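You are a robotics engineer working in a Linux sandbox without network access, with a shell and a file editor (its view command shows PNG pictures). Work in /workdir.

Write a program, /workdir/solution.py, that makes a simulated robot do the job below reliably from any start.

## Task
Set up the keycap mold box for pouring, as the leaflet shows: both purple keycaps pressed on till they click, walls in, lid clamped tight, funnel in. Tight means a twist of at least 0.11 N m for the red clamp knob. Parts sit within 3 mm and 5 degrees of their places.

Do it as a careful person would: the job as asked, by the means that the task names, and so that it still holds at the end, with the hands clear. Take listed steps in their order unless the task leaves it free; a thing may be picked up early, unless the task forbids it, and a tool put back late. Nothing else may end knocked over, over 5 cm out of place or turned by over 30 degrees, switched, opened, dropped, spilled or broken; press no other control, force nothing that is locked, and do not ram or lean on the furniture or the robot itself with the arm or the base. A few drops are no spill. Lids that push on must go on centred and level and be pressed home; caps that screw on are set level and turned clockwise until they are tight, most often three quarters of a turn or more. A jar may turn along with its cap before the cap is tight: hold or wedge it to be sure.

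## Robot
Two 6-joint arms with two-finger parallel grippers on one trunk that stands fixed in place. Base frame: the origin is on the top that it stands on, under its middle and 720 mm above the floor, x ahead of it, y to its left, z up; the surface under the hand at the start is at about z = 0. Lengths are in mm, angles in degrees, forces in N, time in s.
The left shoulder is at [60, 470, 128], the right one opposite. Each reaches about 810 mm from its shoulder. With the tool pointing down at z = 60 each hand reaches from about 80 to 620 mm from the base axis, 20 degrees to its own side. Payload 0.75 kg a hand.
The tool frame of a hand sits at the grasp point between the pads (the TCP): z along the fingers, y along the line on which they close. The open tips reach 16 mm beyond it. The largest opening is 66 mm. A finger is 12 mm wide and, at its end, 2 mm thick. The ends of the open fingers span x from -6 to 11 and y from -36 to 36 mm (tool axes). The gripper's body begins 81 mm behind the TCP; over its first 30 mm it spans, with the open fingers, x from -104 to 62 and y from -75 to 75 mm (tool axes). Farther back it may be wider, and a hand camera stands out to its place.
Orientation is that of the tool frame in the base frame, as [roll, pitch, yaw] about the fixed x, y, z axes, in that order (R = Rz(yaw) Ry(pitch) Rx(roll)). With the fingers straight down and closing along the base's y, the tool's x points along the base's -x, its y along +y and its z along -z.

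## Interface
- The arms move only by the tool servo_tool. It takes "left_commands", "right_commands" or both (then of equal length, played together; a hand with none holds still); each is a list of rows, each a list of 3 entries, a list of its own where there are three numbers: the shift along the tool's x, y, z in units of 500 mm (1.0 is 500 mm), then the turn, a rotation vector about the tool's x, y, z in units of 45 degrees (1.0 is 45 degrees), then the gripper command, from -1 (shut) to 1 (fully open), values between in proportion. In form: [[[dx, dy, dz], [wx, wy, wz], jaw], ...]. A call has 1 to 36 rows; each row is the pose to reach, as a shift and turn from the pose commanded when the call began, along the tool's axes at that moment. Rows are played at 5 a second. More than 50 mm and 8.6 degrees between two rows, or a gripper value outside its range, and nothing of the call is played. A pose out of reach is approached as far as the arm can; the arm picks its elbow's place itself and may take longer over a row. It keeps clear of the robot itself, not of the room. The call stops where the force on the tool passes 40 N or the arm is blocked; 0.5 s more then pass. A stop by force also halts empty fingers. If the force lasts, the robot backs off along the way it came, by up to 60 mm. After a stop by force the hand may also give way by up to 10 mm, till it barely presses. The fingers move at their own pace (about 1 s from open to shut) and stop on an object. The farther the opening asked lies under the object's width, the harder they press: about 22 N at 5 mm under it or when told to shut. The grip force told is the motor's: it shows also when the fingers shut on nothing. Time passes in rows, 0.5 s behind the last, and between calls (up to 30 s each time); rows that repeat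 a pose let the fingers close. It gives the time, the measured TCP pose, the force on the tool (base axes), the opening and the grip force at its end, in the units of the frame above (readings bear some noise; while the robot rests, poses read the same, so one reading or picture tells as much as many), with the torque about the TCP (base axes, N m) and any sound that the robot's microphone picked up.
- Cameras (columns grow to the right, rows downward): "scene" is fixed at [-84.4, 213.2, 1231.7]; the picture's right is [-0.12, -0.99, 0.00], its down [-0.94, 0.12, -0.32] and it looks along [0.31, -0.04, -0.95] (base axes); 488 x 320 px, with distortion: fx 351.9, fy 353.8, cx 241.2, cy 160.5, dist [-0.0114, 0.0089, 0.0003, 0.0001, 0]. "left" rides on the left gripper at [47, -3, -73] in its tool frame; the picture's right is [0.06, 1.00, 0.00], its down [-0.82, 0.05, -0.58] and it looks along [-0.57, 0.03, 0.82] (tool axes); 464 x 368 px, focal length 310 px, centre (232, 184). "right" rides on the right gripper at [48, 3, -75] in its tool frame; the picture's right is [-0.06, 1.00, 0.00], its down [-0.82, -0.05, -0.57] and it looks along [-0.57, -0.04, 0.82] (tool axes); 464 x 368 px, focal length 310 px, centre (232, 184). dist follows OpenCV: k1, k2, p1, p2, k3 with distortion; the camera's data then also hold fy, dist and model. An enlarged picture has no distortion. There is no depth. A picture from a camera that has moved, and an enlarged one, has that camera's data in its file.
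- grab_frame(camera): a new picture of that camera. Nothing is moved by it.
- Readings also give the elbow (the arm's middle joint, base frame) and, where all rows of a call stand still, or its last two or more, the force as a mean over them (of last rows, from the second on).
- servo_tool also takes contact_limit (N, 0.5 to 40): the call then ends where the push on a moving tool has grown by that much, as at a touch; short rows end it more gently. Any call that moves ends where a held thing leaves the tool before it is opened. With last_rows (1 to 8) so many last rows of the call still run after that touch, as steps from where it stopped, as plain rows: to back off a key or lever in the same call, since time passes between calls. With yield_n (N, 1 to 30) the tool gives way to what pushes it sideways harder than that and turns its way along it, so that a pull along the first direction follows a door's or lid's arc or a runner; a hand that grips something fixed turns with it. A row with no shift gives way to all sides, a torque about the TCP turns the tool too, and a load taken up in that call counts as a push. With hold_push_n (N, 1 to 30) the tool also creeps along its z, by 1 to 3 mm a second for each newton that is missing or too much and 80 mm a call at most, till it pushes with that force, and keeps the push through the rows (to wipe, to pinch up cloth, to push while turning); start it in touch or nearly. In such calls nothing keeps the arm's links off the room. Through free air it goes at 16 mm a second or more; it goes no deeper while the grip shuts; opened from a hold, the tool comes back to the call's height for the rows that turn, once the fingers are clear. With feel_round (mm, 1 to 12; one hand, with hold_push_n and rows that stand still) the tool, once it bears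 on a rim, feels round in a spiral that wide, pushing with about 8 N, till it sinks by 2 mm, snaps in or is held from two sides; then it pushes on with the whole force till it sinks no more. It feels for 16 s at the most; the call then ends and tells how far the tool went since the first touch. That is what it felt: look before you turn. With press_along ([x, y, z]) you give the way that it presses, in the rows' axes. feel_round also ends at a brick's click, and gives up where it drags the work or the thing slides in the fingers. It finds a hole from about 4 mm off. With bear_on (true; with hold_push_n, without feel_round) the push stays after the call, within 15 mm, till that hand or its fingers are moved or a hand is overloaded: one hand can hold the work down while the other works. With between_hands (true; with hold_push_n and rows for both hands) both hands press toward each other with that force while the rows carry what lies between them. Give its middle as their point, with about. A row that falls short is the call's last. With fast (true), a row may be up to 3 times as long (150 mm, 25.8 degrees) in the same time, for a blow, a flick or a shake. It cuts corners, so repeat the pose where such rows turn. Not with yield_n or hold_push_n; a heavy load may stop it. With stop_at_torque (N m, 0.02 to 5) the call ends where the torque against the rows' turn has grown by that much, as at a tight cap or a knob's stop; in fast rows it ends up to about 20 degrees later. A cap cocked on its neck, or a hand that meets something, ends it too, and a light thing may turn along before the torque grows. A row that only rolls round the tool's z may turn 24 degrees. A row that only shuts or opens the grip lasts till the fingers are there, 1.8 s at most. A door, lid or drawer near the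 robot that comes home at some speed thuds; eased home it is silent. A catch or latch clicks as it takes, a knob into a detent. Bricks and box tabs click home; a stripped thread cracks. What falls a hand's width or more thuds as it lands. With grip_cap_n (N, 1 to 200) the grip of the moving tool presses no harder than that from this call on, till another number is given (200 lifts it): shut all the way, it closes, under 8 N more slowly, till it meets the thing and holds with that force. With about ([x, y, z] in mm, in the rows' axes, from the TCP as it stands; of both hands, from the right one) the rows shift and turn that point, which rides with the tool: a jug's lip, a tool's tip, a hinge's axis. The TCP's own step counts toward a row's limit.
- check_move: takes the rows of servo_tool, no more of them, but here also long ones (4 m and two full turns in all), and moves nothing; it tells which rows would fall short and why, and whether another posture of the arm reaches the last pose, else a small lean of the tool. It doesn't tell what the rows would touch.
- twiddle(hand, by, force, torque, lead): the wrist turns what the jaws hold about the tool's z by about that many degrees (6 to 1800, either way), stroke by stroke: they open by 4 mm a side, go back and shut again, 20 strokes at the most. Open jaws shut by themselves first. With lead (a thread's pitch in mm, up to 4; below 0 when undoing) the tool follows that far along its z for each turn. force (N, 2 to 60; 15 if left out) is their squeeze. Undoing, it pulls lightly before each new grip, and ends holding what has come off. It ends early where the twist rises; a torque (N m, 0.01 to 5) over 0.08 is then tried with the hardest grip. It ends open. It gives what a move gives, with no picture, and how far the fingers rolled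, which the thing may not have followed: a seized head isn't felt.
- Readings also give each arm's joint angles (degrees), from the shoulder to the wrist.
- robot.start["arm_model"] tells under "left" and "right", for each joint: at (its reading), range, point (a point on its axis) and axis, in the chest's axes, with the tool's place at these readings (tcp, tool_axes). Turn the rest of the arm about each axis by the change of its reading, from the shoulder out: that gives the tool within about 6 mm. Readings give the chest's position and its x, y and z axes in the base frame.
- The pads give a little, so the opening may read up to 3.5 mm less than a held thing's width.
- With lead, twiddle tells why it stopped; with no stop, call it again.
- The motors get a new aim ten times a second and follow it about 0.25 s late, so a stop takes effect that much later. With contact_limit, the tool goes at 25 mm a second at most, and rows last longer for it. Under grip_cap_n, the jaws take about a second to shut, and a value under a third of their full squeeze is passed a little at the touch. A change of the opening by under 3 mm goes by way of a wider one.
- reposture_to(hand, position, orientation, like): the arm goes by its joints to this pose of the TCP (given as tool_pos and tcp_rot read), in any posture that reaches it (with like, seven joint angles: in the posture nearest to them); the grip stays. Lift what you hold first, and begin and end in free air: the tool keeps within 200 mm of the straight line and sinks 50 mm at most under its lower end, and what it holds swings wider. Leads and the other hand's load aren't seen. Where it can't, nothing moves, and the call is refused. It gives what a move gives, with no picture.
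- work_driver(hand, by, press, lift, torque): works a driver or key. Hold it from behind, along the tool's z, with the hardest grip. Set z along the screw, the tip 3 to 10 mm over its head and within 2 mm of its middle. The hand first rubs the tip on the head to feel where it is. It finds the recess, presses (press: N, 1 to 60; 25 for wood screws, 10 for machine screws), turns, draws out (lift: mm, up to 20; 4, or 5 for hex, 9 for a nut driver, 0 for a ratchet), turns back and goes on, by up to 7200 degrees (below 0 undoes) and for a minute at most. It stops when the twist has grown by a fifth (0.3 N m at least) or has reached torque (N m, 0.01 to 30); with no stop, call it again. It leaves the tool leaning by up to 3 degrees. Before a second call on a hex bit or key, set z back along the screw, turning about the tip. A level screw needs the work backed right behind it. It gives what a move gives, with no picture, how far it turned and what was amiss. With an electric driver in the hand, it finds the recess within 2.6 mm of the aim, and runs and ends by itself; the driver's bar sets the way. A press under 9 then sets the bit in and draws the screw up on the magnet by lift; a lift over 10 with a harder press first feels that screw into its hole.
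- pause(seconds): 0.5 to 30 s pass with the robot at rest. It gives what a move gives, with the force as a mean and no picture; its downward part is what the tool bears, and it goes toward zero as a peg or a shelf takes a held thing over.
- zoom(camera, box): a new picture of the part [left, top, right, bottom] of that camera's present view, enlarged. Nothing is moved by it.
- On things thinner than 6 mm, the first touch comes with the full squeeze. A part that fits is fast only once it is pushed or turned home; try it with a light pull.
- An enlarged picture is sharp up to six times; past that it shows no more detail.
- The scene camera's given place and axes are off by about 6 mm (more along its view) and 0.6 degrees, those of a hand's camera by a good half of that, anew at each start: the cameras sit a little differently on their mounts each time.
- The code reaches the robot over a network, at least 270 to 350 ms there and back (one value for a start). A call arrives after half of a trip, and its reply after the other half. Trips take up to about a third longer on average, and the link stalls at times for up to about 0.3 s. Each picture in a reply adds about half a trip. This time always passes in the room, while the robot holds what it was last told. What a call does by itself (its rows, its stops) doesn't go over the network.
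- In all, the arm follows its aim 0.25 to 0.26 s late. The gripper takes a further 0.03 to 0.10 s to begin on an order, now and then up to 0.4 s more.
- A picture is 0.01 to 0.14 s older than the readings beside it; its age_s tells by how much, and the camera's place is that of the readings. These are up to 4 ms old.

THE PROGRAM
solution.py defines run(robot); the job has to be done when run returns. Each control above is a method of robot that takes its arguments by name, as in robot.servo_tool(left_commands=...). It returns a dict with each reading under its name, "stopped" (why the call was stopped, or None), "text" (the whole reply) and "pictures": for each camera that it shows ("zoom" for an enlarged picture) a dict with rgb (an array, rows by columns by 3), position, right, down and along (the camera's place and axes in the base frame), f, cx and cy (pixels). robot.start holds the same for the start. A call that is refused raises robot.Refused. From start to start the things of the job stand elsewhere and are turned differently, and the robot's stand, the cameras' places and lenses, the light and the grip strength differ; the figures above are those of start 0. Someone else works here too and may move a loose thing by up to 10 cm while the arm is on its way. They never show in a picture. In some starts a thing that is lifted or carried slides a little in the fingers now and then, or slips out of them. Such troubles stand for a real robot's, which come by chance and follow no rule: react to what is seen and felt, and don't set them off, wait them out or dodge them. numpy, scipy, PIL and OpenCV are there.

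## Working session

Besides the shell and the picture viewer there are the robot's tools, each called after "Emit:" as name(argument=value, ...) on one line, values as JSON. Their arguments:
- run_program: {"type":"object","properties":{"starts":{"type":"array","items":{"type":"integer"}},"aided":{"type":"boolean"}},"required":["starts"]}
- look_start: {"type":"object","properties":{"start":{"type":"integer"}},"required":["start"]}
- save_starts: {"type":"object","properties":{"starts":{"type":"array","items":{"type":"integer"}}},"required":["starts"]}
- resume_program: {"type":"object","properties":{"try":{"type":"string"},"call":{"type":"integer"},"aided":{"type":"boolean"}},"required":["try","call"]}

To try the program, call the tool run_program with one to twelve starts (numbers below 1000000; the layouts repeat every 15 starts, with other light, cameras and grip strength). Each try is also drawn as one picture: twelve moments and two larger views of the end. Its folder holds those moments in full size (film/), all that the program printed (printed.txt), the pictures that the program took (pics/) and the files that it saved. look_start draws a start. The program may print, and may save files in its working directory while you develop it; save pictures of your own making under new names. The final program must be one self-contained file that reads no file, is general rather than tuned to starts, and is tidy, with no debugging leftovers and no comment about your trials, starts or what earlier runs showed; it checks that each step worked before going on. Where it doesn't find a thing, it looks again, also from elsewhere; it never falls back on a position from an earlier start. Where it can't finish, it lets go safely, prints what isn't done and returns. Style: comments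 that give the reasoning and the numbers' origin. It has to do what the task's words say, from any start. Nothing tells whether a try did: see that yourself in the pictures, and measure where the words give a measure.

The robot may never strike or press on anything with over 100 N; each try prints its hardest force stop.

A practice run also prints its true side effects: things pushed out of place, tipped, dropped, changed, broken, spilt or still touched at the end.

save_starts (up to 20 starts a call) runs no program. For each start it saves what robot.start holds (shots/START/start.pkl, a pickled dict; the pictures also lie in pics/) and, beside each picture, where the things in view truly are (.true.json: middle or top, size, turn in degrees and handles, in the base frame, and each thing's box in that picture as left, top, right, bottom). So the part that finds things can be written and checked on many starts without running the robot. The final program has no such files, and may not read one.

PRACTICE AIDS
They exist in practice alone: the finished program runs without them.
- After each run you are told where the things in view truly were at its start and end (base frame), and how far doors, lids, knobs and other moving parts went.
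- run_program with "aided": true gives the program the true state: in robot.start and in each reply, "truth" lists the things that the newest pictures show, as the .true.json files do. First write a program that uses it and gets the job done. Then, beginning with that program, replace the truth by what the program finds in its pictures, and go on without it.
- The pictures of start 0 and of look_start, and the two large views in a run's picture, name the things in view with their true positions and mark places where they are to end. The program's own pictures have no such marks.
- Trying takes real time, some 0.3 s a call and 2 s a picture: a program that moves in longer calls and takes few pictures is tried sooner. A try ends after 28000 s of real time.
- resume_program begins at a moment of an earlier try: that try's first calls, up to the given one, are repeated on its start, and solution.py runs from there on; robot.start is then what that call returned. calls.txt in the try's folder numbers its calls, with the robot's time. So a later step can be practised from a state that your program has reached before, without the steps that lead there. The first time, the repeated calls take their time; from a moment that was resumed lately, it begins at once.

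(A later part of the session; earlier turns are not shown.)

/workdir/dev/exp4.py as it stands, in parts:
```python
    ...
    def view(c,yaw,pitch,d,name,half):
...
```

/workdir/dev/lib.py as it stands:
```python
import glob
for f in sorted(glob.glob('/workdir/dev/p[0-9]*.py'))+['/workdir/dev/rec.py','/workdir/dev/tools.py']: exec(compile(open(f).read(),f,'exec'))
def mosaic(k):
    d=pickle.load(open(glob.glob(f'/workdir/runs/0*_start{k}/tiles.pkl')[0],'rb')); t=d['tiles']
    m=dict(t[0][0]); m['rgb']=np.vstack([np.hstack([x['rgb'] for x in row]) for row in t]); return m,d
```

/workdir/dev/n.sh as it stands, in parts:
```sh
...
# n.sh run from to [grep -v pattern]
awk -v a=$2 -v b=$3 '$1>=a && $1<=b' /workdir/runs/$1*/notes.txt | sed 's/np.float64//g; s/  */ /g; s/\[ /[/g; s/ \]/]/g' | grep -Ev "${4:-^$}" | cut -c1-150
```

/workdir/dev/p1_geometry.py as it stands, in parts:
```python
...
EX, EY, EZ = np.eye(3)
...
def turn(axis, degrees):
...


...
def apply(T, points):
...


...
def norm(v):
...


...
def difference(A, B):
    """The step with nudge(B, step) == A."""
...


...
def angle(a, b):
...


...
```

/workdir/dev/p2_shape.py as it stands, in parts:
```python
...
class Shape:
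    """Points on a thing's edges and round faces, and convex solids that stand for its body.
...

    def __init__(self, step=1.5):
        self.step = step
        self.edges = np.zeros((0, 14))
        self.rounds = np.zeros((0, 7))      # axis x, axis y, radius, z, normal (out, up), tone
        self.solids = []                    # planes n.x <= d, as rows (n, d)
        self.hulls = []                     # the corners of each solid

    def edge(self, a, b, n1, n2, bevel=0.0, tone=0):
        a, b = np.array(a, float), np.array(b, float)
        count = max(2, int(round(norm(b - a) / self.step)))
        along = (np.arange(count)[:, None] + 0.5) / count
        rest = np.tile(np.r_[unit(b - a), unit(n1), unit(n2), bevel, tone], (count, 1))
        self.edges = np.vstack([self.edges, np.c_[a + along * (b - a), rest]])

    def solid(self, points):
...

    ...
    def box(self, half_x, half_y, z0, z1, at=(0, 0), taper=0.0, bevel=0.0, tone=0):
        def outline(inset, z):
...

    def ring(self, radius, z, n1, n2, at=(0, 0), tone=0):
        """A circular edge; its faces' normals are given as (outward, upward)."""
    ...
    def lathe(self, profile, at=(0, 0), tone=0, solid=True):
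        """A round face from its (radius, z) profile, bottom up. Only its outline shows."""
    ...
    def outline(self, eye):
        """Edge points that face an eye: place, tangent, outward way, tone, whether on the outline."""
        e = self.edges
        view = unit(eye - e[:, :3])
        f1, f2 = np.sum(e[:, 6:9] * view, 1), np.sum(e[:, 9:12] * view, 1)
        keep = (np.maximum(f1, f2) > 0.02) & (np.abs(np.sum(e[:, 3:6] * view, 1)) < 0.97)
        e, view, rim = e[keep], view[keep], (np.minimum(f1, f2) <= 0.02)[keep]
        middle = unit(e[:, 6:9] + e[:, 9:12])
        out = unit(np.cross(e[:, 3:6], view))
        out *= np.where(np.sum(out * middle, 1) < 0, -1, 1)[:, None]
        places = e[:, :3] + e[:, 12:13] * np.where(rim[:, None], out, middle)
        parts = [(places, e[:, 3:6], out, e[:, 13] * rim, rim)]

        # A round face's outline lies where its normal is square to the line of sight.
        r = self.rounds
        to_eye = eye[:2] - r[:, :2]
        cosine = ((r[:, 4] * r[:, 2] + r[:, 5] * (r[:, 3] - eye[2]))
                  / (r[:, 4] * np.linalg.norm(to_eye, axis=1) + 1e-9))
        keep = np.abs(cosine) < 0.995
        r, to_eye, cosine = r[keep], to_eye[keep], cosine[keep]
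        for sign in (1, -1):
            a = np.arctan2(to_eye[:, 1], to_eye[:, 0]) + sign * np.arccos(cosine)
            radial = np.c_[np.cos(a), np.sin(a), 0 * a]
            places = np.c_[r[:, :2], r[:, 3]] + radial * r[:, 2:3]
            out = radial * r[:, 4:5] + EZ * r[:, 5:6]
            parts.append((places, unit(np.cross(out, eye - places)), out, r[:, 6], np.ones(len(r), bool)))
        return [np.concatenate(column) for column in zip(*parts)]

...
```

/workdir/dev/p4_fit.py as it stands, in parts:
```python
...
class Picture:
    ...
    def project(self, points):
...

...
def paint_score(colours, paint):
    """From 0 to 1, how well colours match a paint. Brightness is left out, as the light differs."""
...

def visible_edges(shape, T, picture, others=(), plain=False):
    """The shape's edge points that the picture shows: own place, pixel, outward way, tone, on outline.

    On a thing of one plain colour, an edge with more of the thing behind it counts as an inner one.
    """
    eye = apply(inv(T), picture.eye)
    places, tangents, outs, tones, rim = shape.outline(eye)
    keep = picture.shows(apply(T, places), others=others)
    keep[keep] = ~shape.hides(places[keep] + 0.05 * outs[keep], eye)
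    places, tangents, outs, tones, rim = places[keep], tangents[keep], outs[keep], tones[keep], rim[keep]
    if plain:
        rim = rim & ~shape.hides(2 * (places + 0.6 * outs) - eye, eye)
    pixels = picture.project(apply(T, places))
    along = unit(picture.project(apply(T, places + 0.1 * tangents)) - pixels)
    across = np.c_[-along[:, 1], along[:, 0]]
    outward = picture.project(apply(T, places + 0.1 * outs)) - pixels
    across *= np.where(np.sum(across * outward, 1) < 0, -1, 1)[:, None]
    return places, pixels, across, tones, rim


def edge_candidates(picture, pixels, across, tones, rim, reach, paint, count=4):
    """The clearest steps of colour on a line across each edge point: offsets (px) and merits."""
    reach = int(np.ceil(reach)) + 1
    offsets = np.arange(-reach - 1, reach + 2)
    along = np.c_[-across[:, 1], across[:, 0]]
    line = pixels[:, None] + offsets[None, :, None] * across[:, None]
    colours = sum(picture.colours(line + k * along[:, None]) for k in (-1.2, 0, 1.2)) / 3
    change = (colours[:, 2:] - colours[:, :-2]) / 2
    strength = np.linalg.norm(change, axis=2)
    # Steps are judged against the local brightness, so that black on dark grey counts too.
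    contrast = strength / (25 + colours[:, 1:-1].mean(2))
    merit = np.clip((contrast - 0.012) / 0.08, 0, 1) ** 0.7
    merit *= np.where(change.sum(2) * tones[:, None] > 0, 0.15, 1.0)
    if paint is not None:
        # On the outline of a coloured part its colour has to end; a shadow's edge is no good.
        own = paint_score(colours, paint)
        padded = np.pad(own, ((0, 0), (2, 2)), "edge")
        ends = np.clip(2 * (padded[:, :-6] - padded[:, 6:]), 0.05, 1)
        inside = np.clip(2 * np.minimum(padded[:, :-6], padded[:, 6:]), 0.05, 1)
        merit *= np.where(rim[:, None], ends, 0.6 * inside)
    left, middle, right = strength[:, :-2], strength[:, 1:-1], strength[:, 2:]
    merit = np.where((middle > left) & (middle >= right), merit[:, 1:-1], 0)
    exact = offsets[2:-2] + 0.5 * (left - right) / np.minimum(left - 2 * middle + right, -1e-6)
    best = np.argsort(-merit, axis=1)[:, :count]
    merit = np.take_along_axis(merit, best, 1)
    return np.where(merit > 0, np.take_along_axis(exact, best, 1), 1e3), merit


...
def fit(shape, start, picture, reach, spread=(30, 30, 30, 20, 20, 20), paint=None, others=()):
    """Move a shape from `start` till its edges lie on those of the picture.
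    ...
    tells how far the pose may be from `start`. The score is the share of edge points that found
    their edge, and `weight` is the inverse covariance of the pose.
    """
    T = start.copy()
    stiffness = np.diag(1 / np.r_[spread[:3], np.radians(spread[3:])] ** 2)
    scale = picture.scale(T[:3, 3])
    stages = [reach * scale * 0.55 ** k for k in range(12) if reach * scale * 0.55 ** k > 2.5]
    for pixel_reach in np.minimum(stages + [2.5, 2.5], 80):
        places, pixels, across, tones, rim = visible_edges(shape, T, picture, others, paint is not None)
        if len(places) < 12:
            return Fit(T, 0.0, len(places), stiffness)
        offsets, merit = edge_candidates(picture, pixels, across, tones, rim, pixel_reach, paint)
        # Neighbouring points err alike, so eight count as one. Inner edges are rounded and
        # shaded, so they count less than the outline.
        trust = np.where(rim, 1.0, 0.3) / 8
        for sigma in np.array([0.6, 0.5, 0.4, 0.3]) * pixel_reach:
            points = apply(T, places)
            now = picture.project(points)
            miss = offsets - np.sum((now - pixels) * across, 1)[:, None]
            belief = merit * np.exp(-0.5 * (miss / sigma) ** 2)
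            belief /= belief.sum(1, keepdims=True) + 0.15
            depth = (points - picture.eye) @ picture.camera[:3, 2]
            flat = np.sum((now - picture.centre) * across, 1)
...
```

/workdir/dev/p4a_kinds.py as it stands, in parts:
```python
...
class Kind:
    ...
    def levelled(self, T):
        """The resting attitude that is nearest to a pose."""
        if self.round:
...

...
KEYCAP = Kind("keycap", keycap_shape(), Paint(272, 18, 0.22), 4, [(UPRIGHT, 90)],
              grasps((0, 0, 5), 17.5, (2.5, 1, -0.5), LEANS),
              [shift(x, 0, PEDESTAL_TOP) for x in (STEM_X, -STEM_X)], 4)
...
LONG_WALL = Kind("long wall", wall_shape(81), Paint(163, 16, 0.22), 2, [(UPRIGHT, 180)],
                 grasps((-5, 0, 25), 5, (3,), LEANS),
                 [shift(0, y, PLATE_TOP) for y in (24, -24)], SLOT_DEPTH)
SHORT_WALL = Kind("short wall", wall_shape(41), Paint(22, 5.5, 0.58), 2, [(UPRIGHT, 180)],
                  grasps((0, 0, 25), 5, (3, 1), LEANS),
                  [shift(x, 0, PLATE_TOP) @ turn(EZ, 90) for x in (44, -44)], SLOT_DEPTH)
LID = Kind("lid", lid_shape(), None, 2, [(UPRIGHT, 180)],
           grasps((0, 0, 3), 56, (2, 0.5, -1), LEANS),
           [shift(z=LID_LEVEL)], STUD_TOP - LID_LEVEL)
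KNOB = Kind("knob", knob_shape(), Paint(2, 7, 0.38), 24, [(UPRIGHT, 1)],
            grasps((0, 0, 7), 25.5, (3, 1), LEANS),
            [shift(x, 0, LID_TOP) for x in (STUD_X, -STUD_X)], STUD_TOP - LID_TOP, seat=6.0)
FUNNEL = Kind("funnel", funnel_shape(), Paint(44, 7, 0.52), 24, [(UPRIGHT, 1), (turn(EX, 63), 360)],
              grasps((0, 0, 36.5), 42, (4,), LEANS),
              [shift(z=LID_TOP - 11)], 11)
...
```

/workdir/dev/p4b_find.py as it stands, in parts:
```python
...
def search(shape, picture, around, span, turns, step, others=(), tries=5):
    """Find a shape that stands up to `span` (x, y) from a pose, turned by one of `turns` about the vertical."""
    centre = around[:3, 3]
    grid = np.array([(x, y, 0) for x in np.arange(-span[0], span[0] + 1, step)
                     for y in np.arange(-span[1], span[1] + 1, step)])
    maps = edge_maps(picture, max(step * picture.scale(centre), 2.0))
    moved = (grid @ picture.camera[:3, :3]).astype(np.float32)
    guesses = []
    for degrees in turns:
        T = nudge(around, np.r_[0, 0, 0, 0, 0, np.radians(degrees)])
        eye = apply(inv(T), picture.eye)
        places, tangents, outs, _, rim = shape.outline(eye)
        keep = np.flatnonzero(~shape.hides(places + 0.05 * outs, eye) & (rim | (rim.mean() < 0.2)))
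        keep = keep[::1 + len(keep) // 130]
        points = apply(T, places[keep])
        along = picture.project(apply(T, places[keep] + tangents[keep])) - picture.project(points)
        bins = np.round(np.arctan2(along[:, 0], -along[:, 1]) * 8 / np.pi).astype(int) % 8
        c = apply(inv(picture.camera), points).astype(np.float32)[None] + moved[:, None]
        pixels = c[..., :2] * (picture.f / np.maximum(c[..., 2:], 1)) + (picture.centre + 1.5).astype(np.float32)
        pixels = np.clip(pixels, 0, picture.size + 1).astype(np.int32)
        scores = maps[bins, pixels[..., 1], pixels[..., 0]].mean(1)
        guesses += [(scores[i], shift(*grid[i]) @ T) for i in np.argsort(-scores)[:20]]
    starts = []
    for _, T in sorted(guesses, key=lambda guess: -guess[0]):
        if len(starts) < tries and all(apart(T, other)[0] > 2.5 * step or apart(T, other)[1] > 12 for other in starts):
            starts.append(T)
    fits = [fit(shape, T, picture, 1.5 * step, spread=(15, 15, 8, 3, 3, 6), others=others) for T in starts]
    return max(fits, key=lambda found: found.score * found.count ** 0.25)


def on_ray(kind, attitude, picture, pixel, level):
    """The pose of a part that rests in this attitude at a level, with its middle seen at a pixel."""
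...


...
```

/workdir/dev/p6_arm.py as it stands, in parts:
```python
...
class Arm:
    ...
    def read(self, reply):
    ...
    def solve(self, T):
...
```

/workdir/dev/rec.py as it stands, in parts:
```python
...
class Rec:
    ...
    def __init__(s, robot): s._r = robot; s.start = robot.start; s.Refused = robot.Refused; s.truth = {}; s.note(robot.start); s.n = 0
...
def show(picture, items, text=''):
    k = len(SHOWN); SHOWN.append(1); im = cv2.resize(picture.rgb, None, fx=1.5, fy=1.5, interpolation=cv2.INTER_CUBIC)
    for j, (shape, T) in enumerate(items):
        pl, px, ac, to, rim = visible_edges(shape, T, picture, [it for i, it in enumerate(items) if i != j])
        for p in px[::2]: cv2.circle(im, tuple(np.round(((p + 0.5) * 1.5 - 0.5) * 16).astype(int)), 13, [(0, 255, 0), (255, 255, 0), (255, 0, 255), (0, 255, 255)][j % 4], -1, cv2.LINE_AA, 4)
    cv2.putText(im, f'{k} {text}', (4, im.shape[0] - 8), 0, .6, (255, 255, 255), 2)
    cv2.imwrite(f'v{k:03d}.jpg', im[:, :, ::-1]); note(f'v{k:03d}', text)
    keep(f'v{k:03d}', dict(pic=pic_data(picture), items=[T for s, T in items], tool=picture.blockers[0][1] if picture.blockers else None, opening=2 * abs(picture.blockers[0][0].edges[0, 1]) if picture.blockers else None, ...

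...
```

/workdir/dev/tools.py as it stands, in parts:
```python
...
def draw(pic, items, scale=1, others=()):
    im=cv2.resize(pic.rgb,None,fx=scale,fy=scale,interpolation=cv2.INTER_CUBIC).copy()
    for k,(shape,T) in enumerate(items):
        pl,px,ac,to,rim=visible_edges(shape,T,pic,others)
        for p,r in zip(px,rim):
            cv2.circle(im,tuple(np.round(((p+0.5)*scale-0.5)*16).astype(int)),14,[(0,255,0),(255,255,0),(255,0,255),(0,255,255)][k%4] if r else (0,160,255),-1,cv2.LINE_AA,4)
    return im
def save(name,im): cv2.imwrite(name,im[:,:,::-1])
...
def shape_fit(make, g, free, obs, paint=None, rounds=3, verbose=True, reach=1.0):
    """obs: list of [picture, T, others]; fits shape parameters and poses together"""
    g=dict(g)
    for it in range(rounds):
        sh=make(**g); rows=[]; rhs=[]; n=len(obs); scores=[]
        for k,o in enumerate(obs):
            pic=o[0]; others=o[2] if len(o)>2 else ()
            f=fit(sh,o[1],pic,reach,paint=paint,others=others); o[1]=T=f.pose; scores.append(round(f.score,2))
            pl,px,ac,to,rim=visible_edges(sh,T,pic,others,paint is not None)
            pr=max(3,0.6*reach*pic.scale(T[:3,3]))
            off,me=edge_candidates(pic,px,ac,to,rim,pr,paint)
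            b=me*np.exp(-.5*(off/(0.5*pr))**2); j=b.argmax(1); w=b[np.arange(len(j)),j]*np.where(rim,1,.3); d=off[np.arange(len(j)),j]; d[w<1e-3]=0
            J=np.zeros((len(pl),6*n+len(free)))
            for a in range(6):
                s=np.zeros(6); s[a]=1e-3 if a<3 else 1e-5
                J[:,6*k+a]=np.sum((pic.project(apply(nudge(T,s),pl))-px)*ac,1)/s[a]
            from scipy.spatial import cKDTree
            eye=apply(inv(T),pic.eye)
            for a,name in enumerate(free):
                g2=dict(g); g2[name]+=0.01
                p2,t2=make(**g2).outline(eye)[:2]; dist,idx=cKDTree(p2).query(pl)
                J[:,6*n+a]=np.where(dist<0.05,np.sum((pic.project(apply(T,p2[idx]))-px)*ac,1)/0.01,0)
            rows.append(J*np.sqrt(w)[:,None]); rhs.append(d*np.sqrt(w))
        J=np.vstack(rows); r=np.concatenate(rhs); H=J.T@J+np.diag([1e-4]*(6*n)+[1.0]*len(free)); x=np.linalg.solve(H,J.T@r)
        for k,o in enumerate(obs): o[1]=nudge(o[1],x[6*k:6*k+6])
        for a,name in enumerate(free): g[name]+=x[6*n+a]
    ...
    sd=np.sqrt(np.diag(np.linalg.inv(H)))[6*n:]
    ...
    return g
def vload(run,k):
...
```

```bash
cd /workdir && grep " v0" runs/016_start2/notes.txt | sed -n 8,16p | sed 's/np.float64//g'; cat > dev/t1.py <<'E'
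exec(open('/workdir/dev/lib.py').read())
ims=[]
for run,k in eval(sys.argv[1]):
    p,d=vload(run,k); ims.append(cv2.resize(p.rgb,None,fx=1.5,fy=1.5,interpolation=cv2.INTER_CUBIC)); ims.append(cv2.imread(glob.glob(f'/workdir/runs/{run}*/v{k:03d}.jpg')[0])[:,:,::-1])
save('/workdir/pics/t.png',np.vstack([np.hstack(ims[i:i+2]) for i in range(0,len(ims),2)]))
E
python3 dev/t1.py "[('016_start2',10),('016_start2',11)]"
```

```text
69 v007 after
112 v008 long wall [(0.56), 0.92]
116 v009 close 0.86
125 v010 held
127 v011 both 0.84
133 v012 both 0.81
139 v013 both 0.79
146 v014 both 0.81
152 v015 both 0.83
```

View /workdir/pics/t.png

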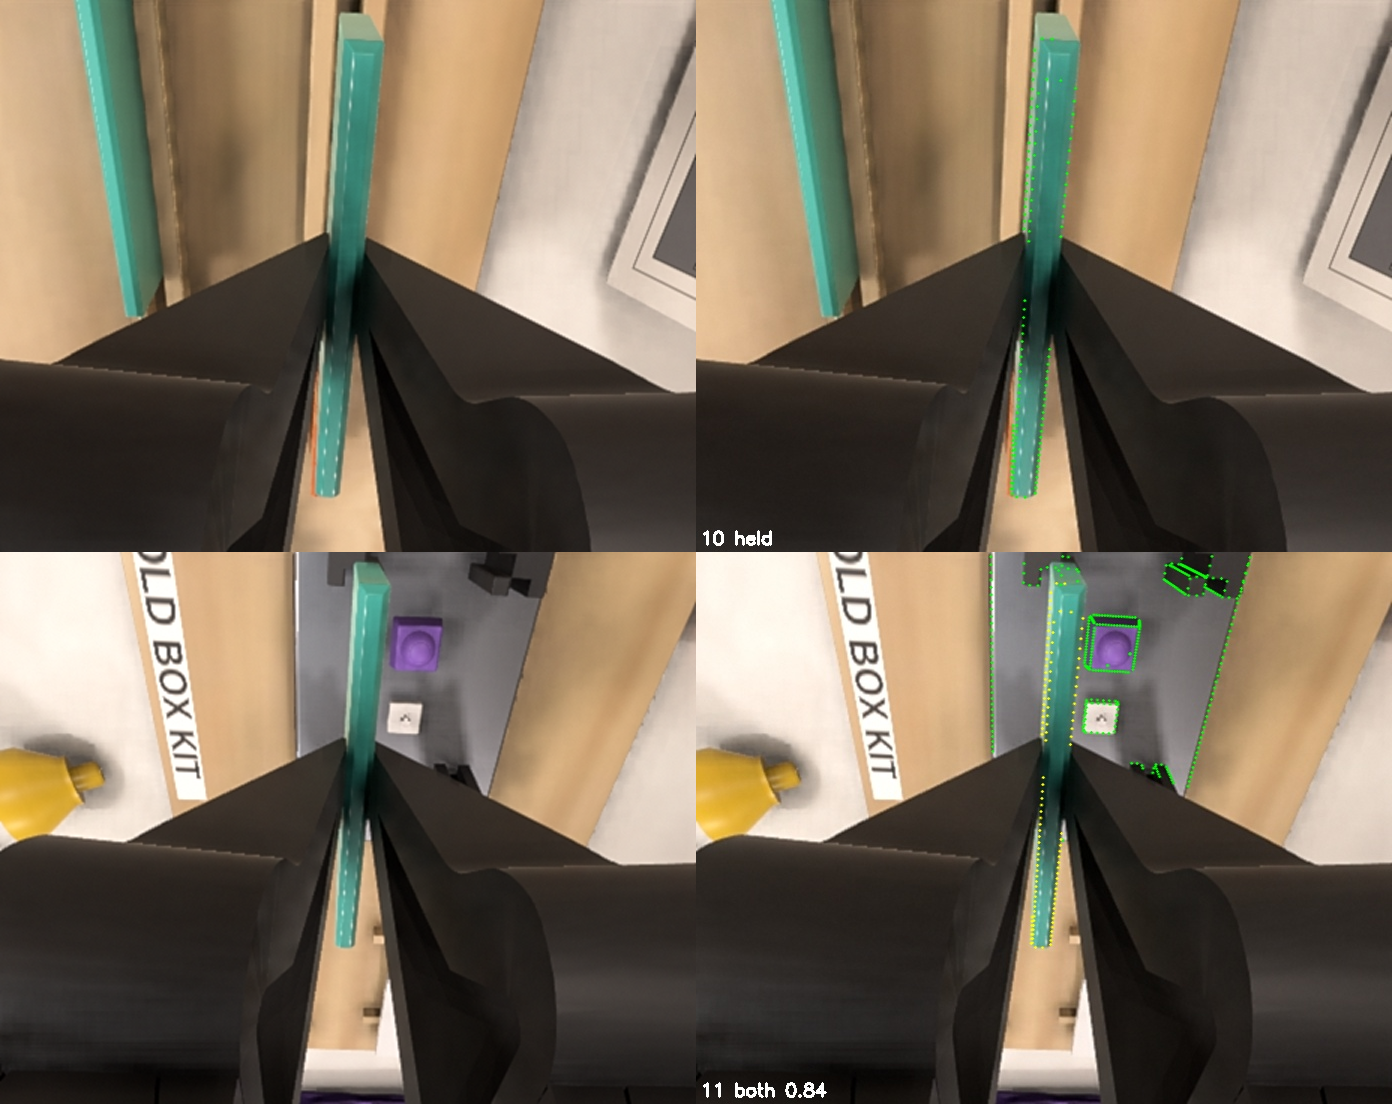

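```bash
cd /workdir && grep -E "v0[0-9]+ (close|held)|=====" runs/016_start{1,4,2}/notes.txt | sed 's/.*start//; s/\/notes.txt:[0-9]*//' | awk '{printf "%s ", $0} END{print ""}' | sed 's/[0-9] ===== /\n/g' | cut -c1-200; cat > dev/t1.py <<'E'
exec(open('/workdir/dev/lib.py').read())
ims=[vload(run,k)[0].rgb for run,k in eval(sys.argv[1])]
while len(ims)%3: ims.append(ims[0]*0)
save('/workdir/pics/t.png',np.vstack([np.hstack(ims[i:i+3]) for i in range(0,len(ims),3)]))
E
```

```text
keycap 1 v002 close 0.99 1 v003 held 
keycap 
long wall 1 v011 close 1.00 1 v012 held 
long wall 1 v019 close 0.99 1 v020 held 
short wall 1 v030 close 0.93 1 v031 held 
short wall 1 v039 close 0.94 1 v040 held 
lid 1 v046 close 0.99 1 v047 held 
knob 1 v052 close 0.54 1 v053 held 
knob 1 v061 close 0.57 1 v062 held 
funnel 1 v070 close 0.99 1 v071 held 
keycap 4 v002 close 0.89 4 v003 held 
keycap 4 v009 close 0.77 4 v010 held 
long wall 4 v018 close 1.00 4 v019 held 
long wall 4 v027 close 0.91 4 v029 close 0.99 4 v030 held 
short wall 4 v038 close 0.96 4 v039 held 
short wall 4 v047 close 0.95 4 v048 held 
lid 4 v055 close 0.94 4 v056 held 
knob 4 v063 close 0.57 4 v064 held 4 v067 close 0.55 4 v068 held 
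knob 
funnel 4 v077 close 0.94 4 v078 held 4 v081 close 0.76 4 v082 held 
keycap 2 v002 close 0.95 2 v003 held 
keycap 
long wall 2 v009 close 0.86 2 v010 held 2 v027 close 0.88 2 v028 held 
long wall 
short wall 2 v040 close 0.96 2 v041 held 
short wall 2 v049 close 0.80 2 v050 held 
lid 2 v067 close 1.00 2 v068 held 
knob 2 v072 close 0.64 2 v073 held 2 v076 close 0.54 2 v077 held 
knob 
funnel 
```

```bash
cd /workdir && python3 dev/t1.py "[('016_start1',2),('016_start4',9),('016_start2',3),('016_start4',3),('016_start1',53),('016_start1',71),('016_start1',31),('016_start4',48),('016_start4',78)]"
```

```text
(no output)
```

View /workdir/pics/t.png

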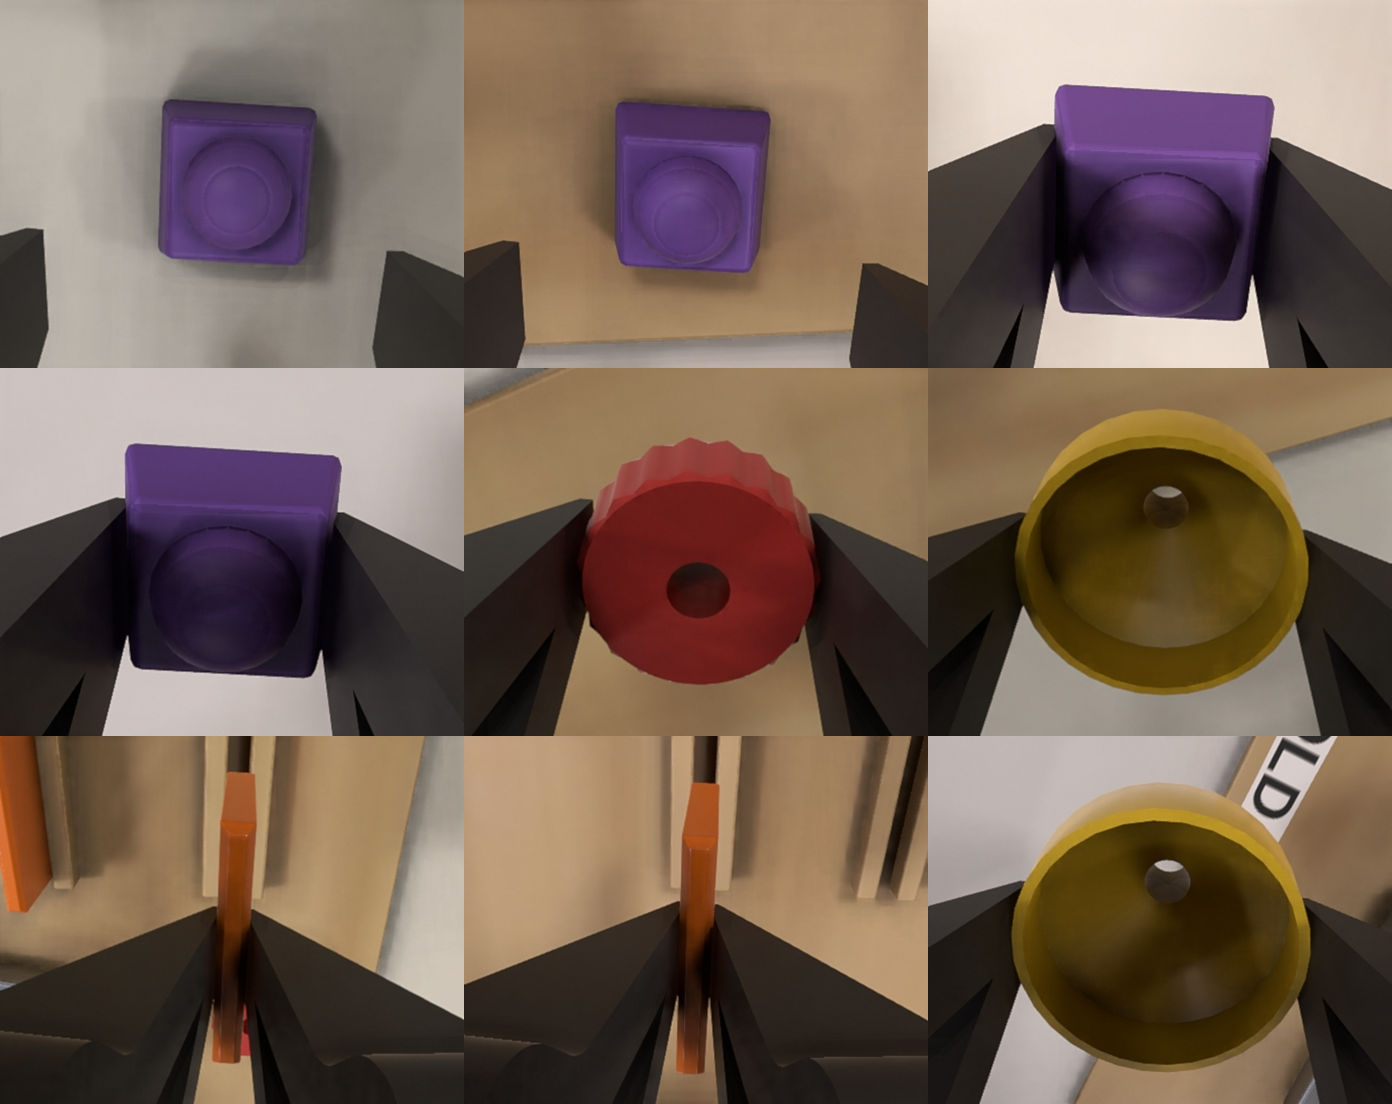

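```bash
cd /workdir/dev && python3 - <<'E'
def sub(f,a,b,n=1):
    s=open(f).read(); assert s.count(a)==n,(f,a,s.count(a)); open(f,'w').write(s.replace(a,b))
f='p2_shape.py'
sub(f,'''    def __init__(self, step=1.5):
        self.step = step
''','''    def __init__(self, step=1.5, least=2):
        self.step, self.least = step, least     # the points' spacing, and how many a straight edge has at least
''')
sub(f,'count = max(2, int(round(norm(b - a) / self.step)))','count = max(self.least, int(round(norm(b - a) / self.step)))')
sub(f,'''"""Edge points that face an eye: place, tangent, outward way, tone, whether on the outline."""''','''"""Edge points that face an eye: place, tangent, outward way, tone, whether on the outline,
        and whether their face is seen at a grazing angle."""''')
sub(f,'''        e, view, rim = e[keep], view[keep], (np.minimum(f1, f2) <= 0.02)[keep]
''','''        e, view, rim = e[keep], view[keep], (np.minimum(f1, f2) <= 0.02)[keep]
        grazed = np.maximum(f1, f2)[keep] < 0.45
''')
sub(f,'e[:, 13] * rim, rim)]','e[:, 13] * rim, rim, grazed)]')
sub(f,'out, r[:, 6], np.ones(len(r), bool)))','out, r[:, 6], r[:, 2] > 0, r[:, 2] > 0))')
f='p4_fit.py'
sub(f,'''    places, tangents, outs, tones, rim = shape.outline(eye)
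''','''    places, tangents, outs, tones, rim, grazed = shape.outline(eye)
''')
sub(f,'''    places, tangents, outs, tones, rim = places[keep], tangents[keep], outs[keep], tones[keep], rim[keep]
''','''    places, tangents, outs, tones, rim, grazed = (column[keep] for column in (places, tangents, outs, tones, rim, grazed))
''')
sub(f,'''    return places, pixels, across, tones, rim
''','''    return Edges(places, pixels, across, tones, rim, grazed)
''')
sub(f,'''def visible_edges(shape, T, picture, others=(), plain=False):
    """The shape's edge points that the picture shows: own place, pixel, outward way, tone, on outline.
''','''Edges = collections.namedtuple("Edges", "places pixels across tones rim grazed")


def visible_edges(shape, T, picture, others=(), plain=False):
    """The shape's edge points that the picture shows, with their pixels and the outward way across them.
''')
sub(f,'''def edge_candidates(picture, pixels, across, tones, rim, reach, paint, count=4):
    """The clearest steps of colour on a line across each edge point: offsets (px) and merits."""
''','''def edge_candidates(picture, edges, reach, paint, count=4):
    """The clearest steps of colour on a line across each edge point: offsets (px) and merits."""
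    _, pixels, across, tones, rim, grazed = edges
''')
sub(f,'''        # On the outline of a coloured part its colour has to end; a shadow's edge is no good.
        own = paint_score(colours, paint)
        padded = np.pad(own, ((0, 0), (2, 2)), "edge")
        ends = np.clip(2 * (padded[:, :-6] - padded[:, 6:]), 0.05, 1)
        inside = np.clip(2 * np.minimum(padded[:, :-6], padded[:, 6:]), 0.05, 1)
        merit *= np.where(rim[:, None], ends, 0.6 * inside)
''','''        # On the outline of a coloured part its colour has to end; a shadow's edge is no good. But
        # the parts are glossy: at a grazing angle a face mirrors the bench and loses its colour.
        own = np.pad(paint_score(colours, paint), ((0, 0), (2, 2)), "edge")
        inside, outside = own[:, :-6], own[:, 6:]
        ends = np.maximum(2 * (inside - outside), 0.5 * grazed[:, None] * (1 - outside))
        merit *= np.clip(np.where(rim[:, None], ends, 0.6 * np.maximum(inside, outside)), 0.05, 1)
''')
sub(f,'''        places, pixels, across, tones, rim = visible_edges(shape, T, picture, others, paint is not None)
''','''        edges = visible_edges(shape, T, picture, others, paint is not None)
        places, pixels, across = edges[:3]
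''')
sub(f,'edge_candidates(picture, pixels, across, tones, rim, pixel_reach, paint)','edge_candidates(picture, edges, pixel_reach, paint)')
sub(f,'np.where(rim, 1.0, 0.3) / 8','np.where(edges.rim, 1.0, 0.4) / 8')
sub('p4b_find.py','places, tangents, outs, _, rim = shape.outline(eye)','places, tangents, outs, _, rim, _ = shape.outline(eye)')
sub('rec.py','pl, px, ac, to, rim = visible','pl, px, ac, to, rim, _ = visible')
s=open('tools.py').read()
s=s.replace('pl,px,ac,to,rim=visible_edges(shape,T,pic,others)','pl,px,ac,to,rim,_=visible_edges(shape,T,pic,others)')
s=s.replace("pl,px,ac,to,rim=visible_edges(sh,T,pic,others,paint is not None)","E=visible_edges(sh,T,pic,others,paint is not None); pl,px,ac,to,rim,_=E").replace("edge_candidates(pic,px,ac,to,rim,pr,paint)","edge_candidates(pic,E,pr,paint)")
s=s.replace("pic=o[0]; others=o[2] if len(o)>2 else ()","pic=o[0]; others=o[2]; spread=o[4]").replace("f=fit(sh,o[1],pic,reach,paint=paint,others=others)","f=fit(sh,o[1],pic,reach,np.minimum(spread,[3,3,.3,1,1,3]) if spread[2]<1 else spread,paint=paint,others=others)")
s=s.replace("H=J.T@J+np.diag([1e-4]*(6*n)+[1.0]*len(free)); x=np.linalg.solve(H,J.T@r)","W=np.concatenate([4/np.r_[o[4][:3],np.radians(o[4][3:])]**2 for o in obs]+[[1.0]*len(free)]); H=J.T@J+np.diag(W); x=np.linalg.solve(H,J.T@r+W*np.concatenate([difference(o[3],o[1]) for o in obs]+[[0]*len(free)]))")
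open('tools.py','w').write(s)
E
cat > t4.py <<'E'
exec(open('/workdir/dev/lib.py').read())
def level_obs(kind,L):
    out=[]
    for run,k,lv in L:
        p,d=vload('016_start%d'%run,k); T=d['items'][0]
        if lv is None: out.append([p,T,(),T,(2,2,3,2,2,3)])
        else: T=on_ray(kind,kind.levelled(T),p,p.project(apply(T,kind.middle)),lv); out.append([p,T,(),T,(3,3,.5,.3,.3,5)])
    return out
def keycap(a,h,taper,bevel,r,dome):
    s=Shape(0.5); s.box(a,a,0,h,taper=taper,bevel=bevel); s.ring(r,h,(1,0.3),(0,-1)); sl=np.radians([0,22.5,45,67.5,89]); s.lathe(np.c_[r*np.cos(sl),h+dome*np.sin(sl)]); return s
def knob(r,rt,hole,h,rb):
    s=Shape(0.6); s.lathe([(r,0.5),(r,h-0.8)]); s.ring(rb,0.5,(1,0),(0,-1)); s.ring(rt,h,(1,0),(0,1)); s.ring(hole,h,(0,1),(-1,0)); return s
def wall(L):
    def make(a,b,h,bevel):
        s=Shape(2,20); s.box(L/2+a,b,0,h,bevel=bevel); return s
    return make
def lid(a,b,h,bevel,rs,rc):
    s=Shape(1.0); s.box(a,b,0,h,bevel=bevel)
    for x,r in ((68,rs),(-68,rs),(30,1.4),(-30,1.4),(0,rc)): s.ring(r,h,(0,1),(-1,0),at=(x,0))
    return s
def funnel(R,Ri,zc,rt,zt):
    s=Shape(0.8); s.lathe([(5.2,0),(5.2,11)]); s.lathe([(12,11),(12,13),(R,zc),(R,42)],solid=False)
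    for a in range(0,360,30): s.solid(np.array([apply(turn(EZ,a+b),(r,0,z)) for b in (0,30) for r,z in ((rt*1.04,11),(12,11),(12,13),(R,zc),(R,42),(Ri*1.04,42),(rt*1.04,zt))]))
    s.ring(5.2,0,(1,0),(0,-1)); s.ring(12,11,(1,0),(0,-1)); s.ring(R,42,(1,0),(0,1)); s.ring(Ri,42,(0,1),(-1,0)); s.ring(R,zc,(1,0),(1,-.5)); s.ring(rt,zt,(-1,0),(-1,1)); return s
jobs=dict(
 keycap=(KEYCAP,keycap,dict(a=9,h=9.8,taper=1,bevel=.8,r=6.1,dome=5.2),[(1,2,0),(4,2,0),(4,9,7),(2,2,0),(1,3,None),(4,3,None),(4,10,None),(2,3,None)],None),
 knob=(KNOB,knob,dict(r=12.7,rt=12.4,hole=3.3,h=14,rb=12.7),[(1,52,7),(1,61,7),(4,63,7),(2,72,7),(1,53,None),(1,62,None),(4,64,None),(2,73,None)],['r','rt','hole','rb']),
 long=(LONG_WALL,wall(81),dict(a=0,b=2.5,h=34,bevel=.7),[(1,11,7),(1,19,7),(4,18,7),(4,29,7),(2,9,7),(1,12,None),(1,20,None),(4,19,None),(4,30,None)],['a','b','bevel']),
 short=(SHORT_WALL,wall(41),dict(a=0,b=2.5,h=34,bevel=.7),[(1,30,7),(1,39,7),(4,38,7),(4,47,7),(2,40,7),(1,31,None),(1,40,None),(4,39,None),(4,48,None)],['a','b','bevel']),
 lid=(LID,lid,dict(a=79,b=28,h=6,bevel=.7,rs=3.6,rc=6.7),[(1,46,15),(4,55,15),(2,67,15),(1,45,15),(4,54,15),(1,47,None),(4,56,None),(2,68,None)],['a','b','rs','rc']),
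 funnel=(FUNNEL,funnel,dict(R=21,Ri=19.5,zc=31,rt=3.8,zt=13),[(1,70,7),(4,77,0),(1,71,None),(4,78,None)],None))
ims=[]
for name in sys.argv[1:]:
    kind,make,g,L,free=jobs[name]; obs=level_obs(kind,L); print(name)
    g=shape_fit(make,g,free or list(g),obs,kind.paint,rounds=5,verbose=False,reach=1.2); g=shape_fit(make,g,free or list(g),obs,kind.paint,rounds=1)
    print([round(float(o[1][2,3]-o[3][2,3]),1) for o in obs])
    ims+=[draw(o[0],[(make(**g),o[1])]) for o in (obs[0],obs[-1])]
while len(ims)%3: ims.append(ims[0]*0)
save('/workdir/pics/t.png',np.vstack([np.hstack(ims[i:i+3]) for i in range(0,len(ims),3)]))
E
python3 t4.py keycap knob long short lid funnel | sed 's/np.float64//g'
```

```text
keycap
[0.93, 0.92, 0.92, 0.93, 0.91, 0.86, 0.88, 0.8] rms 0.53 {'a': 8.92, 'h': 8.38, 'taper': 1.27, 'bevel': 0.07, 'r': 6.16, 'dome': 6.34}
sd {'a': 0.01, 'h': 0.03, 'taper': 0.02, 'bevel': 0.04, 'r': 0.01, 'dome': 0.11}
[-0.4, 0.9, 0.3, 0.4, 2.3, 3.0, 3.0, 3.3]
knob
[0.71, 0.74, 0.73, 0.76, 0.69, 0.67, 0.78, 0.84] rms 0.64 {'r': 12.76, 'rt': 12.55, 'hole': 3.42, 'rb': 12.06}
sd {'r': 0.02, 'rt': 0.02, 'hole': 0.02, 'rb': 1.0}
[0.7, -0.6, 1.7, -1.5, -0.2, -0.3, 2.3, 1.5]
long
[0.95, 0.98, 0.99, 0.93, 0.94, 0.81, 0.95, 0.99, 0.8] rms 0.27 {'a': -0.1, 'b': 2.4, 'bevel': 0.31}
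sd {'a': 0.16, 'b': 0.02, 'bevel': 0.29}
[-0.0, 0.0, 0.0, 0.0, -0.1, 0.1, -1.0, -0.8, 0.4]
short
[0.64, 0.67, 0.69, 0.66, 0.67, 0.95, 0.61, 0.98, 0.94] rms 0.31 {'a': 0.02, 'b': 2.44, 'bevel': 0.05}
sd {'a': 0.11, 'b': 0.01, 'bevel': 0.23}
[-0.0, 0.1, 0.0, 0.1, -0.2, -1.9, 0.6, -1.4, -1.3]
lid
[0.99, 0.95, 1.0, 1.0, 1.0, 0.94, 0.97, 0.97] rms 0.19 {'a': 80.0, 'b': 28.46, 'rs': 3.27, 'rc': 6.65}
sd {'a': 0.1, 'b': 0.02, 'rs': 0.07, 'rc': 0.03}
[0.2, 1.8, -1.0, -0.2, 1.1, -1.1, -1.1, -0.7]
funnel
[0.99, 0.98, 0.97, 0.97] rms 0.23 {'R': 21.04, 'Ri': 19.52, 'zc': 29.96, 'rt': 3.99, 'zt': 14.93}
sd {'R': 0.03, 'Ri': 0.04, 'zc': 0.1, 'rt': 0.04, 'zt': 0.18}
[-0.7, 0.7, -0.0, -0.2]
```

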